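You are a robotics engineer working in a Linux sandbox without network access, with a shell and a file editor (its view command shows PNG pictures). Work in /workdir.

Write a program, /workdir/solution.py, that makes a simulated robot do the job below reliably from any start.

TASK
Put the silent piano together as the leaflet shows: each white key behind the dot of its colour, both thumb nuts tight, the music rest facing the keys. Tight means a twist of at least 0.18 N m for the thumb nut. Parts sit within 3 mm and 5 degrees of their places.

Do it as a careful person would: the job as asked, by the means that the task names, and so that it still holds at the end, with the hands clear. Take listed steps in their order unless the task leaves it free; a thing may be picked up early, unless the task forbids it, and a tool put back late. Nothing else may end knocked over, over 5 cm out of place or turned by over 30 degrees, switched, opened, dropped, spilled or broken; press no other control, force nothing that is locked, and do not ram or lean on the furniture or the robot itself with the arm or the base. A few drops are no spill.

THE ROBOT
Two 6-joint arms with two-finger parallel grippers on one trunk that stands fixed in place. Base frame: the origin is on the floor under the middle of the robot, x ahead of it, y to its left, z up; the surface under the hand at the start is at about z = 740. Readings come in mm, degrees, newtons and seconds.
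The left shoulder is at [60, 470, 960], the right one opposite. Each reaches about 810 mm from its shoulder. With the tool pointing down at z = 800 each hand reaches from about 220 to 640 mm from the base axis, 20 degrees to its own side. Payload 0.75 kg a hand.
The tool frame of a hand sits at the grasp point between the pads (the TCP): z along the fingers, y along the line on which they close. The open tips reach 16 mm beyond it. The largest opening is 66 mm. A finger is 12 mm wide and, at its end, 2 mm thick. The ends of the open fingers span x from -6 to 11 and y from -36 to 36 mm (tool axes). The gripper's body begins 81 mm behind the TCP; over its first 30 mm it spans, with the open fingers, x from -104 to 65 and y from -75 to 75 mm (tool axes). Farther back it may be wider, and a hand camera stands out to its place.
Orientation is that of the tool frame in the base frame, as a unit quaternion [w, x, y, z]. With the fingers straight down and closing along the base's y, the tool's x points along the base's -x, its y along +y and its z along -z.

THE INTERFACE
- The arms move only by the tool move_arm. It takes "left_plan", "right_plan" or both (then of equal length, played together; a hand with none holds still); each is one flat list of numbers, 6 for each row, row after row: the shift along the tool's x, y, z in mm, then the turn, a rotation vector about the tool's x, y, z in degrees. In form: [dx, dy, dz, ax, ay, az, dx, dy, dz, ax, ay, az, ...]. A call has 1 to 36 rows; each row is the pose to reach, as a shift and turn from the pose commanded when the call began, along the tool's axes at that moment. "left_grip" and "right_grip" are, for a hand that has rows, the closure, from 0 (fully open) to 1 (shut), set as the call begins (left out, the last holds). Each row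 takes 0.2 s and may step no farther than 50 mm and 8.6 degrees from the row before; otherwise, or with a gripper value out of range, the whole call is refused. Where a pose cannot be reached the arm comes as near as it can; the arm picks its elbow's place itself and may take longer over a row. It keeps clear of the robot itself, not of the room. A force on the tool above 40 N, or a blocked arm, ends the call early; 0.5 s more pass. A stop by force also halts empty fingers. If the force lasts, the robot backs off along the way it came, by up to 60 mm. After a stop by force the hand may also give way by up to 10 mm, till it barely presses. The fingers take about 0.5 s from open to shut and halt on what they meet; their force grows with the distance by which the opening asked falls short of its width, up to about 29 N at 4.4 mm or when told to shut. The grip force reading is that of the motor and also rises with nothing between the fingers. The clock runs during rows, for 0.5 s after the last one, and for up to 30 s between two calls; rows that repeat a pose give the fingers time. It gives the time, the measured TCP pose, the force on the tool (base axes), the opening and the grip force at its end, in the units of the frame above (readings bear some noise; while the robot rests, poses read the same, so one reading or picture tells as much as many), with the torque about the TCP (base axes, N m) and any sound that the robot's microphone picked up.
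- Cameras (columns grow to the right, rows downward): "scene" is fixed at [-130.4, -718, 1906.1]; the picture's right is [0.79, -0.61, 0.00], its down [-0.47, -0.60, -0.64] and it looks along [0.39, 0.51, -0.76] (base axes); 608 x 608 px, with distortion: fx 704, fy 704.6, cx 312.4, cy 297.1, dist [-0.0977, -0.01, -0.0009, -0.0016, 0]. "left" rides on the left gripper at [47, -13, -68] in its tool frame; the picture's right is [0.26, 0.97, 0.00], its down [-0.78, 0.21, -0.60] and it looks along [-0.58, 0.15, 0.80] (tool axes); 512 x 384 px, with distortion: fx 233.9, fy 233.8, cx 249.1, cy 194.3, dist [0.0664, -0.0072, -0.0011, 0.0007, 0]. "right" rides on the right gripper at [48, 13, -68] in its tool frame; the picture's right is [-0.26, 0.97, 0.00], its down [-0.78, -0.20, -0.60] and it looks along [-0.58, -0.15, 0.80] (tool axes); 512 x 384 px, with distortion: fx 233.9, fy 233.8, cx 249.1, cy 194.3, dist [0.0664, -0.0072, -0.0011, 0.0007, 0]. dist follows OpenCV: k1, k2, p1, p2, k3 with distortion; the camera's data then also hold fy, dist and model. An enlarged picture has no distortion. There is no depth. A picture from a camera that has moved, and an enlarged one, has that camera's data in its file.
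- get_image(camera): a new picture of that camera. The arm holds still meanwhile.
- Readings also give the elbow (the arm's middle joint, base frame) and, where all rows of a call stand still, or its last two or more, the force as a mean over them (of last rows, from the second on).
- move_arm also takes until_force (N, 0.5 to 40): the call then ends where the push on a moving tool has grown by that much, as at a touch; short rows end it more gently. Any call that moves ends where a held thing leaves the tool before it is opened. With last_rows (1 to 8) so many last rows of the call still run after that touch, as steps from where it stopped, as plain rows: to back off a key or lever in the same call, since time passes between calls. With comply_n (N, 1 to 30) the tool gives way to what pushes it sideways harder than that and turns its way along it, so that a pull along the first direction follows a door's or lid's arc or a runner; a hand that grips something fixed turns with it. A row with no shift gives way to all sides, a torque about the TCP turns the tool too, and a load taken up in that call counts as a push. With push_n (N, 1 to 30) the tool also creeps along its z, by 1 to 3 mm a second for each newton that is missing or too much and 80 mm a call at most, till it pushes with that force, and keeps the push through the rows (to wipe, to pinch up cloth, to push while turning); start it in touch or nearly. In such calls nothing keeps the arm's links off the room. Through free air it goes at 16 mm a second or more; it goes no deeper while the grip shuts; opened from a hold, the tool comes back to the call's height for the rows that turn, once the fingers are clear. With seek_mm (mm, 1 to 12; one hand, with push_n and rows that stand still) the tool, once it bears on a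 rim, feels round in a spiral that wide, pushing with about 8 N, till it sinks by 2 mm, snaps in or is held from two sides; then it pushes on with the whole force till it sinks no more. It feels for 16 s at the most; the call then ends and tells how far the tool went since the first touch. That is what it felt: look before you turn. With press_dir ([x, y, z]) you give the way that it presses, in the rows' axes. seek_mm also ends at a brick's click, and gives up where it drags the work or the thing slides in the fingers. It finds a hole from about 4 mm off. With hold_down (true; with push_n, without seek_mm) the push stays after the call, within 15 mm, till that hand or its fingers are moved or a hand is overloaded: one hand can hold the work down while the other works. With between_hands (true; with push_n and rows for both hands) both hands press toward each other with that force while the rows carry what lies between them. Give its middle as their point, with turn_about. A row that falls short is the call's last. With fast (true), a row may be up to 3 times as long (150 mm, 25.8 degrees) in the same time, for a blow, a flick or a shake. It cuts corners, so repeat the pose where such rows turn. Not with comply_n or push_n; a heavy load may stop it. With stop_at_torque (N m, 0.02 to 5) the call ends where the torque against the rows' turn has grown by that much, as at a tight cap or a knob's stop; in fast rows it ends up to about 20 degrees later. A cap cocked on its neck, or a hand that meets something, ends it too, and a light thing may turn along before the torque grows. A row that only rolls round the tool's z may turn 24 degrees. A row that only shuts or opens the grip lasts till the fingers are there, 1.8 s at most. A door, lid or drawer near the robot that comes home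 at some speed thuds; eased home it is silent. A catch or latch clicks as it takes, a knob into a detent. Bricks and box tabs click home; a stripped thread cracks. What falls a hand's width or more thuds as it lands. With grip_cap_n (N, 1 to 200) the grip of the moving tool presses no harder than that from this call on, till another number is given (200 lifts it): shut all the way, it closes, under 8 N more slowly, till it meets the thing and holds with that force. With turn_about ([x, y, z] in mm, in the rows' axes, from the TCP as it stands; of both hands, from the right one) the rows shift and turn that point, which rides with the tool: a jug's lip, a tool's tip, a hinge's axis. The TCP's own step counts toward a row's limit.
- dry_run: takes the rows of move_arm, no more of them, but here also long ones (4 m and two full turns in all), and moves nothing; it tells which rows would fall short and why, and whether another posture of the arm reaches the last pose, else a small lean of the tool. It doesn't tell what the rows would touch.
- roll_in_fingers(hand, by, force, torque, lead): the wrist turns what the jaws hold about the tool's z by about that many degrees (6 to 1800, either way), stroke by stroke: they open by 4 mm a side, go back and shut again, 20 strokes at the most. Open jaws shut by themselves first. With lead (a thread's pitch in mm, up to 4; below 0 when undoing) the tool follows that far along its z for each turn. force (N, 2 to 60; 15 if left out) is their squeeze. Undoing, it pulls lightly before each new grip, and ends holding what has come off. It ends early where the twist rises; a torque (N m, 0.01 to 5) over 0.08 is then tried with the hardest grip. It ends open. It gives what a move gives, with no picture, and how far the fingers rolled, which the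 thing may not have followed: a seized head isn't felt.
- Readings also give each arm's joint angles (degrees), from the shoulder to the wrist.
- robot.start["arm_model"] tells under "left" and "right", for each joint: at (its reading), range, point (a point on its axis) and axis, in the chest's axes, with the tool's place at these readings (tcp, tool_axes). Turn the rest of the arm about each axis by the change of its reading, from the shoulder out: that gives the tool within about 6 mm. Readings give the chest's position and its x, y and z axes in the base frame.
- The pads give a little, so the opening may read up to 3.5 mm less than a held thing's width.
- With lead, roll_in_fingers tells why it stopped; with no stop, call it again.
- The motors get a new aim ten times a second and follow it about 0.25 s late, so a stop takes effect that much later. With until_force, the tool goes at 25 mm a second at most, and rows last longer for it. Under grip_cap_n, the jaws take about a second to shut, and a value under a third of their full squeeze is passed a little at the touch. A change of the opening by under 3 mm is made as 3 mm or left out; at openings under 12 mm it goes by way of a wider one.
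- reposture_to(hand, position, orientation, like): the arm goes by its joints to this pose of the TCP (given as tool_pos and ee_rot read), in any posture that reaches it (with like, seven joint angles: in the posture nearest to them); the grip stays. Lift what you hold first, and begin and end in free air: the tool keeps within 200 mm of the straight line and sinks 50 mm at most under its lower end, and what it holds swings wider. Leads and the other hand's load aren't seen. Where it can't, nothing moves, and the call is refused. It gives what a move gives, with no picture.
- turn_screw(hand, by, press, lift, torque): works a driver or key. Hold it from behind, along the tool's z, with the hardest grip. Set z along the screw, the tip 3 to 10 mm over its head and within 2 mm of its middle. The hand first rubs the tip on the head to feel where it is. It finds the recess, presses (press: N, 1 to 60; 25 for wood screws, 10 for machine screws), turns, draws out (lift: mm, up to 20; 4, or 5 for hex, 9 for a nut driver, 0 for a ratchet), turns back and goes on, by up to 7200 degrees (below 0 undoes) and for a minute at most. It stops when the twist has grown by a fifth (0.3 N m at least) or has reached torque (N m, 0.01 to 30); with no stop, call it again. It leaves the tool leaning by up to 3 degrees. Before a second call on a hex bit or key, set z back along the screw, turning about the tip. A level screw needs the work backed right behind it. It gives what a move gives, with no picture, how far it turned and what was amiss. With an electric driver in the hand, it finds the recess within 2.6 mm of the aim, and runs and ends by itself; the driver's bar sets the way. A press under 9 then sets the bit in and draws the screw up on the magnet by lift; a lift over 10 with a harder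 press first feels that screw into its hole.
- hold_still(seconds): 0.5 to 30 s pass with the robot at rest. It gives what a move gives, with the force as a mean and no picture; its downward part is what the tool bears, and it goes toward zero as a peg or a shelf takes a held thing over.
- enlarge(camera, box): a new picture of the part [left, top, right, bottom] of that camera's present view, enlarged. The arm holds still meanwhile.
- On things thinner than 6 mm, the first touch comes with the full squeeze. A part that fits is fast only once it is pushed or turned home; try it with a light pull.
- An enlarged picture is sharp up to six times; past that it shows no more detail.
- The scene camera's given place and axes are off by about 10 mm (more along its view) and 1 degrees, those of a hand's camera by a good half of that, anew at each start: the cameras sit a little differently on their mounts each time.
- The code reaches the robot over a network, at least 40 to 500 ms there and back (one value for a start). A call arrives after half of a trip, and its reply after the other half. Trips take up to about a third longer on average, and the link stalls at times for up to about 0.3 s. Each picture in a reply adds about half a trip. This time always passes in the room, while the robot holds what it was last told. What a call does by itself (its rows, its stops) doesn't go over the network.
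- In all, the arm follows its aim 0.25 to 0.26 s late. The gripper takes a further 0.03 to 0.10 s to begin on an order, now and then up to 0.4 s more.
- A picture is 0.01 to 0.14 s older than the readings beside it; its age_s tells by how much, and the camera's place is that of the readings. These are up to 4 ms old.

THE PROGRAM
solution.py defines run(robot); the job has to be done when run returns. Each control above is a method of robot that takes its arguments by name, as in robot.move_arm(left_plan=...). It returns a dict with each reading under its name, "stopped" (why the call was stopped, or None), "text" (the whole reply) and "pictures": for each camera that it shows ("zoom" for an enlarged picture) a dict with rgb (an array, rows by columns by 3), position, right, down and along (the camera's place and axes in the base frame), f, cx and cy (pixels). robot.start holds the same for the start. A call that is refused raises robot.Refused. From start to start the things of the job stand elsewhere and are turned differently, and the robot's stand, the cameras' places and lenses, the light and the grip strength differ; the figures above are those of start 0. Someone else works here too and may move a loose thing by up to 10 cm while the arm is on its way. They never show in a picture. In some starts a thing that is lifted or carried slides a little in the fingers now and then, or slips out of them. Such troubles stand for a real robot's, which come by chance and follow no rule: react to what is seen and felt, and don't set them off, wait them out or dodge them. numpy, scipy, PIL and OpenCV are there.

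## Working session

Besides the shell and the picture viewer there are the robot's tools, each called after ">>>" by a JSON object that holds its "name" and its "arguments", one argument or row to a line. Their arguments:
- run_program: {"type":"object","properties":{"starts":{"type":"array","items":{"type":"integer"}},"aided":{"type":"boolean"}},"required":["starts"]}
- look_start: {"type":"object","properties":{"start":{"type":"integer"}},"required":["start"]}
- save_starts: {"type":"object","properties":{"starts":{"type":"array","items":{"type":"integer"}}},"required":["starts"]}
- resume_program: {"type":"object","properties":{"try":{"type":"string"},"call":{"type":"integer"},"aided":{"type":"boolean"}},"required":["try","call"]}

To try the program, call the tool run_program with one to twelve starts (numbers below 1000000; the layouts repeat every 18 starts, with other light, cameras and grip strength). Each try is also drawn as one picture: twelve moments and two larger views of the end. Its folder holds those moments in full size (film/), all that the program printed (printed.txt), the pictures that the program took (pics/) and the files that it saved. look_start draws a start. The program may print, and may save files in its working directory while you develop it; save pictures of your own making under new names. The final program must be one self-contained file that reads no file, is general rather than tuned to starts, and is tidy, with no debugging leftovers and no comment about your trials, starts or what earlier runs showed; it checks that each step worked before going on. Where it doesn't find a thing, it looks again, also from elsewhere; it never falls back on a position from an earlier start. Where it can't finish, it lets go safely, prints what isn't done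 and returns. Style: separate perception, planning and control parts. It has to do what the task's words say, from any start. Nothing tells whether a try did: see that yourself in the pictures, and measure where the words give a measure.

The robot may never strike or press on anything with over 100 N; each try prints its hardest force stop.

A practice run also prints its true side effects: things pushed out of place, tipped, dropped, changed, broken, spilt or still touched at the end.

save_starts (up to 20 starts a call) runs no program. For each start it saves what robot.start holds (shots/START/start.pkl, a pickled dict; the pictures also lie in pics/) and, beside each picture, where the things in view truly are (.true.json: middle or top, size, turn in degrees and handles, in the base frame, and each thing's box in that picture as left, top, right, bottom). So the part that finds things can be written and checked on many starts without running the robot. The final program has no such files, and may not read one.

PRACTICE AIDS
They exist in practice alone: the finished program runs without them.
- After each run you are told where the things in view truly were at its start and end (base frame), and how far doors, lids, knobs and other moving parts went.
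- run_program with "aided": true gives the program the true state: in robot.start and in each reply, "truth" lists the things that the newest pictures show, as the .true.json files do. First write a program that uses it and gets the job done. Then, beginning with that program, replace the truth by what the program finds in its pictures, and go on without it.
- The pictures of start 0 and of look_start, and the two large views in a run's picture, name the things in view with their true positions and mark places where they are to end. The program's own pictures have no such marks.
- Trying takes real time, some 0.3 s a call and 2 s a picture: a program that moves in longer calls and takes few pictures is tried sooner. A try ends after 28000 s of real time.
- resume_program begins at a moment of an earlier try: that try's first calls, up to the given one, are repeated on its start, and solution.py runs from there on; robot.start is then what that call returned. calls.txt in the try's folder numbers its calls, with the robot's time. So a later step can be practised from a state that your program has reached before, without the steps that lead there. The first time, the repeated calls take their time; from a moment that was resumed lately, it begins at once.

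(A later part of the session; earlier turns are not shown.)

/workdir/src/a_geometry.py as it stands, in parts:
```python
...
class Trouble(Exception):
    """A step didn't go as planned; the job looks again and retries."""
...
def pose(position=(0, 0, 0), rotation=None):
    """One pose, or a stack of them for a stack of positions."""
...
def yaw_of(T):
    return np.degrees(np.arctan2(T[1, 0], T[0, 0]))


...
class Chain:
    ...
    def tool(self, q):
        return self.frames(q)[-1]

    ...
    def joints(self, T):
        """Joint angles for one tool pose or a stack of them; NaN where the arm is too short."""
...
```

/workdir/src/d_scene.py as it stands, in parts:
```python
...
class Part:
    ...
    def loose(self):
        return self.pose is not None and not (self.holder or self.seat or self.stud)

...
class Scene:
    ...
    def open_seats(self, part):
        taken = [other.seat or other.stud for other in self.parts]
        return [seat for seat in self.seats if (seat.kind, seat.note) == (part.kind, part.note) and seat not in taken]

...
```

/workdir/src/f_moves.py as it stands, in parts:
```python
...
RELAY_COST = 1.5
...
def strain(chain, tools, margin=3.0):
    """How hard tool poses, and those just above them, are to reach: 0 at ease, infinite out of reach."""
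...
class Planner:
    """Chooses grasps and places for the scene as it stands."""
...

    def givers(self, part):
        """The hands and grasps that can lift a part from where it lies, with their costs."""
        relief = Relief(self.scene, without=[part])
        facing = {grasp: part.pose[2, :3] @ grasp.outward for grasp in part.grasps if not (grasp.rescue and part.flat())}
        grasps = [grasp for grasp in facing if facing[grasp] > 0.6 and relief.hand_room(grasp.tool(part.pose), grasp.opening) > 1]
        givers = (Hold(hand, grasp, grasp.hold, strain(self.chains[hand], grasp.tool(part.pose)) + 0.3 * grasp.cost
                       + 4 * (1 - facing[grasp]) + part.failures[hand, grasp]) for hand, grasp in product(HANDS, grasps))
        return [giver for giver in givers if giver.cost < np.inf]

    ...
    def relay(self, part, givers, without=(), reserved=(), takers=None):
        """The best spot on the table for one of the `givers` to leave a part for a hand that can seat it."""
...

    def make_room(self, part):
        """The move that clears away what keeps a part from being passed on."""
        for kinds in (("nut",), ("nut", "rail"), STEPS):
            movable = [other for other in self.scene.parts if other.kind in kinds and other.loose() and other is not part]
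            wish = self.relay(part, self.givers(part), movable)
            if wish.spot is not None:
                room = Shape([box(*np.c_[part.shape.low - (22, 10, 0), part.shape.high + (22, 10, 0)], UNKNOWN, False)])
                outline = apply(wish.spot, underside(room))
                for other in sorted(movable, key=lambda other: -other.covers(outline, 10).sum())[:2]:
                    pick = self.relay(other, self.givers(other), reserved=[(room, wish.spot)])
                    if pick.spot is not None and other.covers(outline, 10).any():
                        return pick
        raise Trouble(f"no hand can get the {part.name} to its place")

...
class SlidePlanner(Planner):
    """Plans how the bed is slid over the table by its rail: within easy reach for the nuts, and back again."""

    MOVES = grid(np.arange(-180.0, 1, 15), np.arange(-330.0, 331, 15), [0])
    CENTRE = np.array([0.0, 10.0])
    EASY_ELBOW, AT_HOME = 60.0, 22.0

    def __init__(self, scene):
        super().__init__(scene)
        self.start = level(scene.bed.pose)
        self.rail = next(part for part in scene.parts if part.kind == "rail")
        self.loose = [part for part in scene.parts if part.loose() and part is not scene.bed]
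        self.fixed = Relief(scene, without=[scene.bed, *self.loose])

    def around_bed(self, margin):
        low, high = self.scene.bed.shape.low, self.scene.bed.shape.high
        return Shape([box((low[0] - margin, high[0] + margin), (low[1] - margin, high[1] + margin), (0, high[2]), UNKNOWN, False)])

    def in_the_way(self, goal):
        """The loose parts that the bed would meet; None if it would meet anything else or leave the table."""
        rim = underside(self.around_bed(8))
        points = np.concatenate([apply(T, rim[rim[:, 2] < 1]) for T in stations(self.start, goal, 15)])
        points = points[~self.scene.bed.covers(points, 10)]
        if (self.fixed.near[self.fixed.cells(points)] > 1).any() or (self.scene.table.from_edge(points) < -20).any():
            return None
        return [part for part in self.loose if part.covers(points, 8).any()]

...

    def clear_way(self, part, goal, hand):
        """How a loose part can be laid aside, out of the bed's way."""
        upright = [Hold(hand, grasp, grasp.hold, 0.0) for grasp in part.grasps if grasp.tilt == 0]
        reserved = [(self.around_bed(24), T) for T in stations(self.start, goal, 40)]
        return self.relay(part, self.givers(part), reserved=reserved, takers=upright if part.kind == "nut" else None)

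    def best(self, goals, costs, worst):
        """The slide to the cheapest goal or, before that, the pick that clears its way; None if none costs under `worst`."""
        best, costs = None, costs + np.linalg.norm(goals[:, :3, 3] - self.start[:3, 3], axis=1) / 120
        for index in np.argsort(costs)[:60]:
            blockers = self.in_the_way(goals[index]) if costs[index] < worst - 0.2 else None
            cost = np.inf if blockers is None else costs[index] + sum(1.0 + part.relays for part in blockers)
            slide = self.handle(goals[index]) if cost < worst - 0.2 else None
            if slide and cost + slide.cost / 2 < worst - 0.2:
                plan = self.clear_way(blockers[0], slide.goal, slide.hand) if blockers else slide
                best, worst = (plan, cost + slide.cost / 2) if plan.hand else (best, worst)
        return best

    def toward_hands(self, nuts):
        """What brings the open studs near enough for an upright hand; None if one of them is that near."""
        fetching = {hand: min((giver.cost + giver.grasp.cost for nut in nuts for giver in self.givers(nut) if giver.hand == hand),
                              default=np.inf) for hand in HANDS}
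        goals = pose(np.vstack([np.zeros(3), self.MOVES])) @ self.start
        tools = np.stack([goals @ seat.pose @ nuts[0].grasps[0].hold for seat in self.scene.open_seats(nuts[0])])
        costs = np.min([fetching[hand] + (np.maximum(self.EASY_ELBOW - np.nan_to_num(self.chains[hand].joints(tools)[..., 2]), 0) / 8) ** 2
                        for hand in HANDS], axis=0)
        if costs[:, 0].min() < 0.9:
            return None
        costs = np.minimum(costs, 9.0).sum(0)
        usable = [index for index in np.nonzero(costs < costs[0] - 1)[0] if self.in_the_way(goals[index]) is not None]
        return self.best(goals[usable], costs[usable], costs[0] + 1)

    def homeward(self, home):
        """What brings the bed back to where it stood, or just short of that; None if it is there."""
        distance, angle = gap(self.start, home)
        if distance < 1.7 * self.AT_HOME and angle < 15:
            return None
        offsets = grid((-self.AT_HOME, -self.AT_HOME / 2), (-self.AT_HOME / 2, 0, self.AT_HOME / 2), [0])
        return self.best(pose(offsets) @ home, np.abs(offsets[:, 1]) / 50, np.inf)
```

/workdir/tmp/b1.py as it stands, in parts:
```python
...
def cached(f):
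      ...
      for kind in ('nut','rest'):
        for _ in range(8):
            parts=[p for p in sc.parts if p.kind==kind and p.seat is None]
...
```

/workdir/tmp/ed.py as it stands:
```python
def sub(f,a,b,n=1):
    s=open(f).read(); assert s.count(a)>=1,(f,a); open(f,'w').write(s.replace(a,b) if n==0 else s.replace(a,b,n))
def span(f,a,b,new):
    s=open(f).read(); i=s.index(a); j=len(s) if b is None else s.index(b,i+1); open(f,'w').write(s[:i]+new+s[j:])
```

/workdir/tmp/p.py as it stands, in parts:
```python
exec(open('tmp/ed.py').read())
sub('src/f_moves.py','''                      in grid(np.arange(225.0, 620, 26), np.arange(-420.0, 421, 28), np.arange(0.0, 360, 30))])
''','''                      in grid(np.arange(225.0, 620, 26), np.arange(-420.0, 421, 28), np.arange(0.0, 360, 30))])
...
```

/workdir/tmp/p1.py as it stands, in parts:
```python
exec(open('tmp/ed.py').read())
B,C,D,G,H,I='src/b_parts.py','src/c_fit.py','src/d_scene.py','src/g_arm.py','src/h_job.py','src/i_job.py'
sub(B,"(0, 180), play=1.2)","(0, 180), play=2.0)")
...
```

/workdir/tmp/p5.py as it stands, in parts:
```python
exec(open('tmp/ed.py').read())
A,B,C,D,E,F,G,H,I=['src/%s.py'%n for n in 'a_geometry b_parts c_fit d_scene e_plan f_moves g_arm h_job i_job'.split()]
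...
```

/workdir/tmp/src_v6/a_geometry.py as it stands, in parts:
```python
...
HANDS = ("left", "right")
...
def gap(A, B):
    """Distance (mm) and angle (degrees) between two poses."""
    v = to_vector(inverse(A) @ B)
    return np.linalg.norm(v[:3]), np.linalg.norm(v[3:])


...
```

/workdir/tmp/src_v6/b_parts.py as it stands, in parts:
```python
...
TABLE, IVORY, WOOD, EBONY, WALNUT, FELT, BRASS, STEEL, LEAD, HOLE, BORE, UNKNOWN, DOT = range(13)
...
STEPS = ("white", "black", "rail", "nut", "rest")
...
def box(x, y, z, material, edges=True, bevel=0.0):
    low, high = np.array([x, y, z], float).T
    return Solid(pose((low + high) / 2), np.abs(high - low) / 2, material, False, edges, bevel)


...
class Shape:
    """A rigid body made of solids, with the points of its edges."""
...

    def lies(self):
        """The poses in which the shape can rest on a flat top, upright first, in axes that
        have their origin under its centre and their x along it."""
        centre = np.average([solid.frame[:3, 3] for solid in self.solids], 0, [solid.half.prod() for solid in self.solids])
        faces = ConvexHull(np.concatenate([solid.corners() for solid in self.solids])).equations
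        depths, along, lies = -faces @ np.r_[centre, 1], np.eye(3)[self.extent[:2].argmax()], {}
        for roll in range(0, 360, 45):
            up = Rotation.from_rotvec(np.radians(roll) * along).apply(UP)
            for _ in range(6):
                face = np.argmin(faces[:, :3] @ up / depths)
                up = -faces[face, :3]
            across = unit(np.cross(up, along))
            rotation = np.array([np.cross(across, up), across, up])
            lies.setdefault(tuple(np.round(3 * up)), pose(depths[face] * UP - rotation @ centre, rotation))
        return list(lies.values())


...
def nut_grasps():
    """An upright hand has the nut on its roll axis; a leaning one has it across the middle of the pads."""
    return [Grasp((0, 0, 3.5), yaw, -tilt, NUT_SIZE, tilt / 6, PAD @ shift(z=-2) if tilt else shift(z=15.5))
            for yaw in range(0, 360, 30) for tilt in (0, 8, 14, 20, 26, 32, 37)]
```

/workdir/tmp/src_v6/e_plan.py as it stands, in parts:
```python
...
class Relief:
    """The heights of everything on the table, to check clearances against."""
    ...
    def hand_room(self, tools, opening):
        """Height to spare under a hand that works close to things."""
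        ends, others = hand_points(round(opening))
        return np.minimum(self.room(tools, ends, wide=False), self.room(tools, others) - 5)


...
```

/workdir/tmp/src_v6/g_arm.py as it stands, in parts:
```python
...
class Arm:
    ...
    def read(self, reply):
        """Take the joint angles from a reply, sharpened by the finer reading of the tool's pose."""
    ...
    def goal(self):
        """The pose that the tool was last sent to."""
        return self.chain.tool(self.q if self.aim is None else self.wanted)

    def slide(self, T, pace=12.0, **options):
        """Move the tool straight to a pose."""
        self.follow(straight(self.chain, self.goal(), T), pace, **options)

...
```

View /workdir/tmp/v.png

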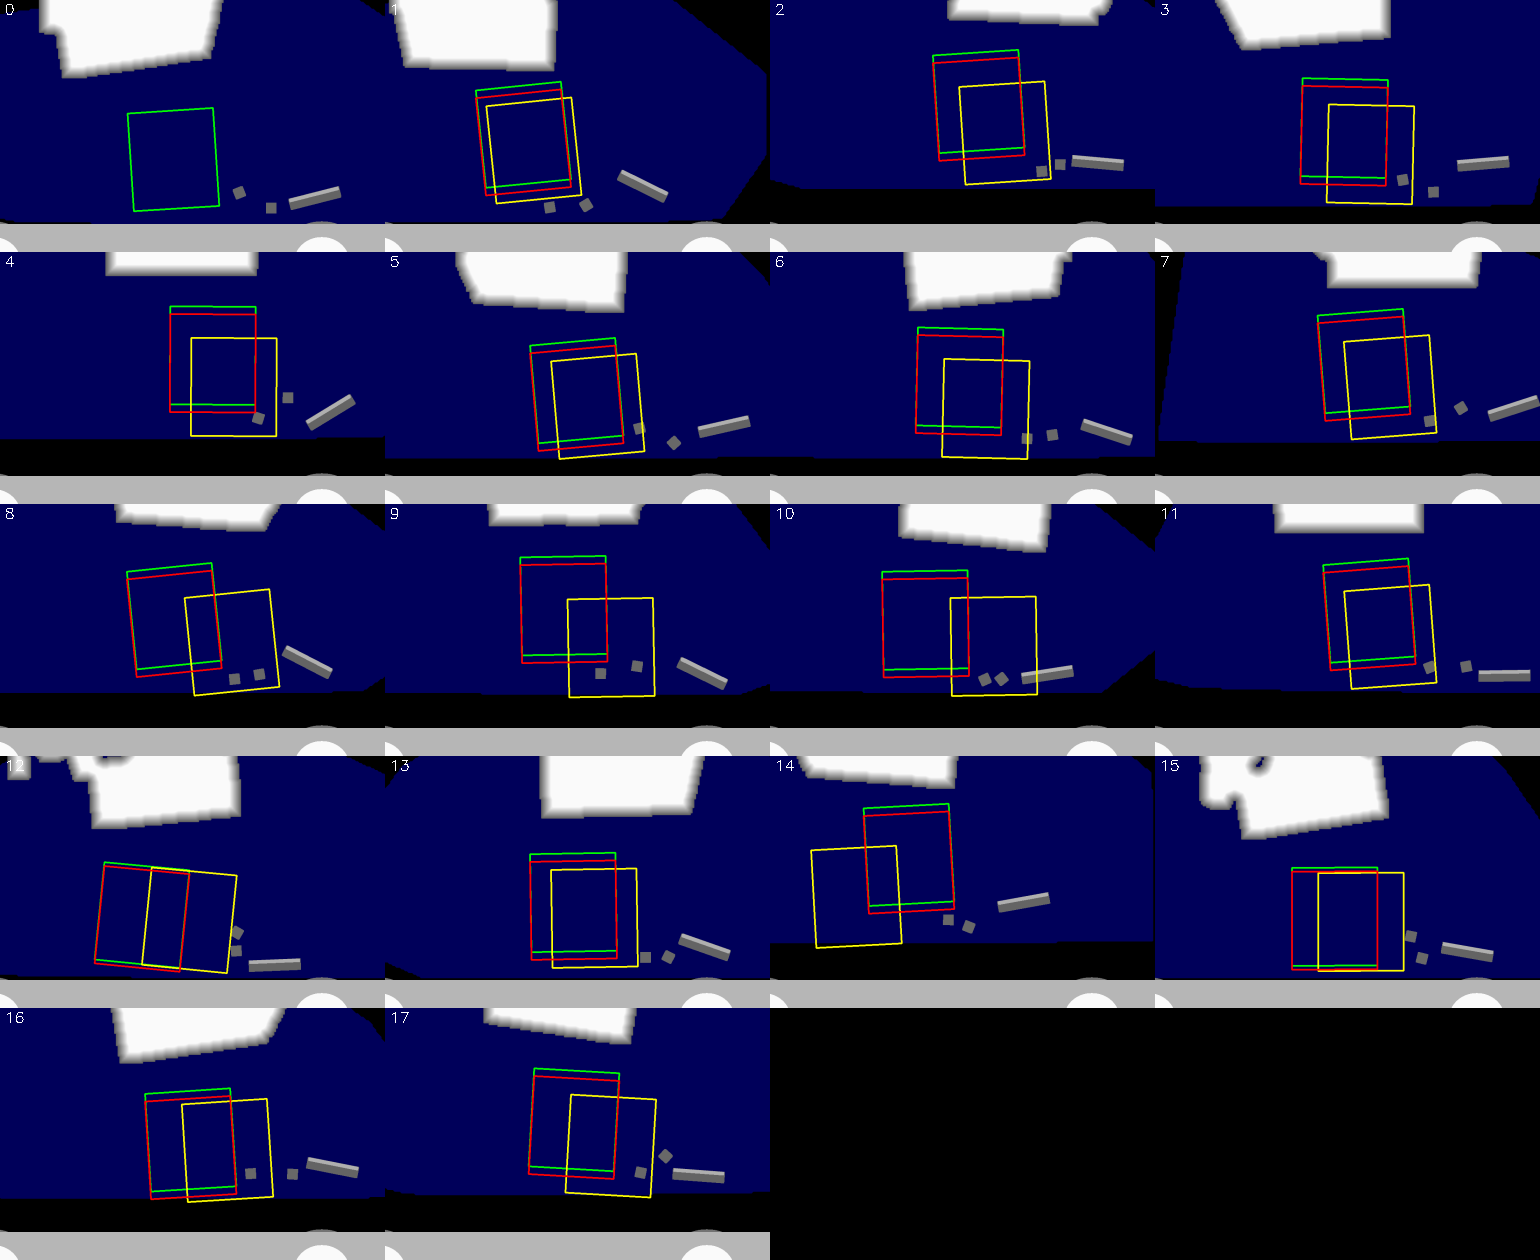

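```bash
cd /workdir; cat > tmp/b2.py <<'E'
__name__='x'; exec(open('tmp/b1.py').read())
sc=cached(sorted(glob.glob('cache/*.pkl'))[0]); nuts=[p for p in sc.parts if p.kind=='nut']
for n in nuts:
    pl=Planner(sc); print(n.pose[:2,3],[(g.hand[0],g.grasp.tilt,round(yaw_of(g.hold)),round(g.cost,1)) for g in pl.givers(n)][:8])
    R=Relief(sc,without=[n])
    for g in n.grasps:
        if g.tilt==0: print('  ',round(yaw_of(g.hold)),'room %.0f'%R.hand_room(g.tool(n.pose),g.opening),sc.chains['right'].joints(g.tool(n.pose)).round(),strain(sc.chains['right'],g.tool(n.pose)))
print(sc.parts[-1].pose[:2,3])
E
python3 tmp/b2.py
```

```text
[ 268.83 -234.32] [('r', 0, 0, np.float64(0.0)), ('r', -8, 0, np.float64(0.5)), ('r', -14, 0, np.float64(1.1)), ('r', -20, 0, np.float64(1.6)), ('r', -26, 0, np.float64(2.1)), ('r', 0, 60, np.float64(0.0)), ('r', -8, 60, np.float64(0.4)), ('r', -14, 60, np.float64(0.7))]
   0 room 3 [  47.   21.  129.    5.   30. -157.] 0.0
   30 room 3 [ 47.  21. 129.   5.  30. 173.] inf
   60 room 3 [ 47.  21. 129.   5.  30. 143.] 0.0
   90 room 3 [ 47.  21. 129.   5.  30. 113.] 0.0
   120 room 3 [ 47.  21. 129.   5.  30.  83.] 0.0
   150 room 3 [ 47.  21. 129.   5.  30.  53.] 0.0
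   180 room 3 [ 47.  21. 129.   5.  30.  23.] 0.0
   -150 room 3 [ 47.  21. 129.   5.  30.  -7.] 0.0
   -120 room 3 [ 47.  21. 129.   5.  30. -37.] 0.0
   -90 room 3 [ 47.  21. 129.   5.  30. -67.] 0.0
   -60 room 3 [ 47.  21. 129.   5.  30. -97.] 0.0
   -30 room 3 [  47.   21.  129.    5.   30. -127.] 0.0
[ 225.16 -325.33] []
   0 room -6 [  40.   11.  149.    5.   19. -142.] 0.5152326496571579
   30 room -36 [  40.   11.  149.    5.   19. -172.] inf
   60 room -53 [ 40.  11. 149.   5.  19. 158.] 0.5152326496571579
   90 room -36 [ 40.  11. 149.   5.  19. 128.] 0.5152326496571579
   120 room -53 [ 40.  11. 149.   5.  19.  98.] 0.5152326496571604
   150 room -36 [ 40.  11. 149.   5.  19.  68.] 0.5152326496571604
   180 room -16 [ 40.  11. 149.   5.  19.  38.] 0.5152326496571579
   -150 room -36 [ 40.  11. 149.   5.  19.   8.] 0.5152326496571579
   -120 room -53 [ 40.  11. 149.   5.  19. -22.] 0.5152326496571579
   -90 room -36 [ 40.  11. 149.   5.  19. -52.] 0.5152326496571579
   -60 room -53 [ 40.  11. 149.   5.  19. -82.] 0.5152326496571579
   -30 room -36 [  40.   11.  149.    5.   19. -112.] 0.5152326496571579
[ 251.41 -450.65]
```

```bash
cd /workdir; python3 - <<'E'
exec(open('tmp/ed.py').read())
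f='src/f_moves.py'
sub(f,'''    def givers(self, part):
        """The hands and grasps that can lift a part from where it lies, with their costs."""
        relief = Relief(self.scene, without=[part])''','''    def givers(self, part, without=()):
        """The hands and grasps that can lift a part from where it lies, with their costs."""
        relief = Relief(self.scene, without=[part, *without])''')
sub(f,'''    def make_room(self, part):
        """The move that clears away what keeps a part from being passed on."""
        for kinds in''','''    def uncover(self, part):
        """The move that clears away a neighbour which keeps every hand from a part."""
        others = [other for other in self.scene.parts if other.kind in STEPS and other.loose() and other is not part]
        for other in sorted(others, key=lambda other: gap(other.pose, part.pose)[0])[:4]:
            if self.givers(part, [other]):
                pick = self.relay(other, self.givers(other), reserved=[(part.shape.padded(90, 90), part.pose)])
                if pick.spot is not None:
                    return pick
        raise Trouble(f"no hand can get at the {part.name}")

    def make_room(self, part):
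        """The move that clears away what keeps a part from being taken or passed on."""
        if not self.givers(part):
            return self.uncover(part)
        for kinds in''')
sub(f,'''room = Shape([box(*np.c_[part.shape.low - (22, 10, 0), part.shape.high + (22, 10, 0)], UNKNOWN, False)])''','''room = part.shape.padded(22, 10)''')
span(f,'''    def around_bed(self, margin):''','''    def in_the_way(''','')
sub(f,'self.around_bed(8)','self.scene.bed.shape.padded(8, 8)')
sub(f,'self.around_bed(24)','self.scene.bed.shape.padded(24, 24)')
sub(f,'''    def clear_way(self, part, goal, hand):
        """How a loose part can be laid aside, out of the bed's way."""
''','''    def clear_way(self, part, goal):
        """How a loose part can be laid aside, out of the bed's way and near the hand that the bed goes to."""
        hand = min(HANDS, key=lambda hand: np.linalg.norm(self.chains[hand].shoulder - goal[:3, 3]))
''')
sub(f,'self.clear_way(blockers[0], slide.goal, slide.hand)','self.clear_way(blockers[0], slide.goal)')
f='src/b_parts.py'
sub(f,'''    def lies(self):
        """The poses''','''    def padded(self, x, y):
        """The bounding box, with so much room added at its sides."""
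        return Shape([box(*np.c_[self.low - (x, y, 0), self.high + (x, y, 0)], UNKNOWN, False)])

    def lies(self):
        """The poses''')
sub(f,'NUT_SIZE, tilt / 6,','NUT_SIZE, tilt / 6 + bool(tilt),')
E
python3 tmp/b1.py 0 1 & python3 tmp/b1.py 14 15;  python3 tmp/b1.py 17 18;  python3 tmp/b1.py 8 11; wait
```

```text
0 [364 -45] -86 3s nut r t0 e86 | relay [ 251 -451]->[ 381 -420] | SLIDE[-15 -90] l x-80/12 e76-49 c0.7 | nut r t0 e58 | SLIDE[ 4 90] r x-80/12 e81-51 c0.4 | rest r t15 e71
14 [537  53] -87 26s clear [ 331 -119]->[ 459 -224] | clear [351 -60]->[ 511 -196] | clear [ 459 -224]->[ 355 -392] | clear [ 511 -196]->[ 537 -364] | clear [ 399 -276]->[303 224] | SLIDE[-120 -225] l x-80/38 e62-46 c1.6 | nut r t0 e94 | SLIDE[  0 -30] r x80/12 e84-89 c0.8 | rest r t42 e99
17 [501 -90] -93 3s nut r t0 e59 | SLIDE[ -75 -105] r x-40/30 e50-94 c0.8 | relay [ 396 -353]->[ 433 -420] | nut r t0 e52 | SLIDE[ 53 105] r x-60/30 e91-53 c0.4 | rest r t30 e61
8 [499 -48] -84 6s clear [ 332 -292]->[ 433 -420] | clear [ 319 -221]->[ 511 -392] | SLIDE[ -75 -165] r x40/30 e49-98 c1.7 | nut r t0 e61 | nut r t0 e94 | SLIDE[ 53 165] r x0/30 e95-50 c1.2 | rest r t42 e51
9 [530 -61] -89 8s clear [ 356 -271]->[ 485 -392] | clear [ 335 -167]->[ 433 -420] | SLIDE[-120 -135] r x20/38 e47-105 c2.0 | nut r t0 e100 | nut r t0 e59 | SLIDE[ 98 135] r x0/38 e103-52 c1.3 | rest r t42 e47
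10 [488   5] -89 13s clear [ 318 -165]->[ 433 -392] | clear [ 319 -212]->[ 485 -392] | clear [ 330 -344]->[ 355 -420] | SLIDE[ -75 -195] r x80/22 e52-104 c1.6 | nut r t0 e99 | nut r t0 e57 | SLIDE[ 53 195] r x20/30 e102-52 c1.4 | rest r t42 e49
```

```bash
cd /workdir; python3 - <<'E'
exec(open('tmp/ed.py').read())
f='src/f_moves.py'
span(f,'''        fetching = {hand: min(''','''    def homeward(''','''        goals = pose(np.vstack([np.zeros(3), self.MOVES])) @ self.start
        tools = np.stack([goals @ seat.pose @ nuts[0].grasps[0].hold for seat in self.scene.open_seats(nuts[0])])
        givers, costs = [self.givers(nut) for nut in nuts], []
        for hand in HANDS:
            fetching = [min([RELAY_COST] + [way.cost + way.grasp.cost for way in ways if way.hand == hand]) for ways in givers]
            stretch = (np.maximum(self.EASY_ELBOW - np.nan_to_num(self.chains[hand].joints(tools)[..., 2]), 0) / 7) ** 2
            if stretch[:, 0].min() + min(fetching) < 1.5 or not any(givers):
                return None
            costs.append(np.minimum(stretch, 9.0).sum(0) + sum(fetching))
        costs = np.min(costs, axis=0)
        usable = [index for index in np.nonzero(costs < costs[0] - 1)[0] if self.in_the_way(goals[index]) is not None]
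        return self.best(goals[usable], costs[usable], costs[0] + 1.5)

''')
sub(f,'EASY_ELBOW, AT_HOME = 60.0, 22.0','EASY_ELBOW, AT_HOME = 62.0, 22.0')
sub(f,'sum(1.0 + part.relays for part in blockers)','sum(0.7 + 0.5 * part.relays for part in blockers)')
E
sed -i 's/for _ in range(8):/for _ in range(14):/' tmp/b1.py
python3 tmp/b1.py 0 10 > tmp/b1a.txt 2>&1 & python3 tmp/b1.py 10 18 > tmp/b1b.txt 2>&1; wait; cat tmp/b1a.txt tmp/b1b.txt
```

```text
0 [364 -45] -86 2s nut r t0 e86 | relay [ 251 -451]->[ 381 -420] | nut r t-20 e44 | rest r t15 e69
1 [435  54] -84 3s nut l t0 e76 | SLIDE[-45 -30] l x-20/12 e66-71 c0.2 | nut r t0 e60 | SLIDE[23 30] l x-40/12 e77-78 c-0.0 | rest r t42 e47
2 [ 530 -147] -86 4s clear [ 330 -327]->[ 459 -420] | SLIDE[-105  -75] r x-20/30 e50-96 c0.6 | nut r t0 e64 | nut r t0 e97 | SLIDE[83 75] r x-20/12 e90-46 c0.2 | rest r t30 e54
3 [454 -91] -91 4s nut r t0 e74 | SLIDE[-75 -90] r x-40/12 e48-92 c0.3 | nut r t0 e64 | SLIDE[53 90] r x-60/12 e88-50 c-0.1 | rest r t15 e63
4 [ 524 -158] -90 3s nut r t0 e63 | SLIDE[-90 -60] r x-20/12 e46-89 c0.4 | nut r t0 e60 | SLIDE[68 60] r x-20/12 e89-56 c0.1 | rest r t15 e53
5 [424 -98] -85 3s nut r t0 e81 | SLIDE[-45 -60] r x-40/12 e62-88 c0.2 | nut r t0 e60 | SLIDE[23 60] r x-60/12 e84-63 c-0.0 | rest r t15 e72
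6 [461 -91] -91 3s nut r t0 e72 | SLIDE[-75 -90] r x-40/22 e57-97 c0.4 | nut r t0 e61 | SLIDE[53 90] r x-60/12 e86-46 c0.0 | rest r t15 e60
7 [ 508 -147] -86 3s nut r t0 e60 | SLIDE[-75 -75] r x-20/22 e53-91 c0.5 | nut r t0 e61 | SLIDE[53 75] r x-40/12 e84-50 c-0.1 | rest r t15 e51
8 [499 -48] -84 7s clear [ 332 -292]->[ 433 -420] | clear [ 319 -221]->[ 511 -392] | SLIDE[ -75 -165] r x40/30 e49-98 c1.7 | nut r t0 e61 | nut r t0 e94 | SLIDE[ 53 165] r x0/30 e95-50 c1.2 | rest r t42 e51
9 [530 -61] -89 9s clear [ 356 -271]->[ 485 -392] | clear [ 335 -167]->[ 433 -420] | SLIDE[-120 -150] r x20/38 e47-106 c2.0 | nut r t0 e101 | nut r t0 e64 | SLIDE[ 98 150] r x0/38 e104-52 c1.3 | rest r t42 e47
10 [488   5] -89 13s clear [ 318 -165]->[ 459 -392] | clear [ 319 -212]->[ 511 -392] | clear [ 330 -344]->[ 355 -420] | SLIDE[ -75 -210] r x80/22 e52-105 c1.6 | nut r t0 e100 | nut r t0 e62 | SLIDE[ 53 210] r x20/30 e103-52 c1.4 | rest r t42 e49
11 [ 515 -163] -86 3s nut r t0 e62 | SLIDE[-75 -60] r x-20/12 e48-86 c0.3 | nut r t0 e60 | SLIDE[53 60] r x-40/12 e83-53 c0.1 | rest r t15 e54
12 [366  44] 84 4s nut r t0 e85 | clear [ 315 -227]->[ 355 -308] | SLIDE[ -15 -150] r x-80/12 e91-123 c0.7 | nut r t0 e63 | SLIDE[  4 150] l x80/12 e74-109 c0.5 | rest r t15 e70
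13 [402 -89] -89 3s nut r t0 e87 | SLIDE[-30 -75] r x-80/12 e52-82 c0.3 | nut r t0 e61 | SLIDE[ 8 75] r x-80/12 e82-59 c0.4 | rest r t15 e76
14 [537  53] -87 10s SLIDE[-105  180] l x-60/30 e52-105 c1.8 | relay [351 -60]->[355   0] | nut l t0 e100 | relay [ 331 -119]->[355   0] | nut l t0 e61 | SLIDE[  83 -180] l x0/38 e103-53 c1.4 | relay [ 399 -276]->[ 381 -112] | rest l t42 e48
15 [361 -63] -90 2s nut r t0 e92 | SLIDE[-30 -75] r x-80/12 e56-85 c0.3 | nut r t0 e62 | SLIDE[ 8 75] r x-80/12 e85-62 c0.4 | rest r t15 e80
16 [443 -95] -86 3s nut r t0 e75 | SLIDE[ -30 -105] r x-80/22 e52-86 c0.6 | nut r t0 e61 | SLIDE[  8 105] r x-80/12 e80-47 c0.5 | rest r t15 e65
17 [501 -90] -93 5s nut r t0 e59 | clear [ 396 -353]->[ 459 -420] | SLIDE[ -75 -135] r x-40/30 e50-97 c1.0 | nut r t0 e61 | SLIDE[ 53 135] r x-60/30 e95-53 c0.6 | rest r t30 e61
```

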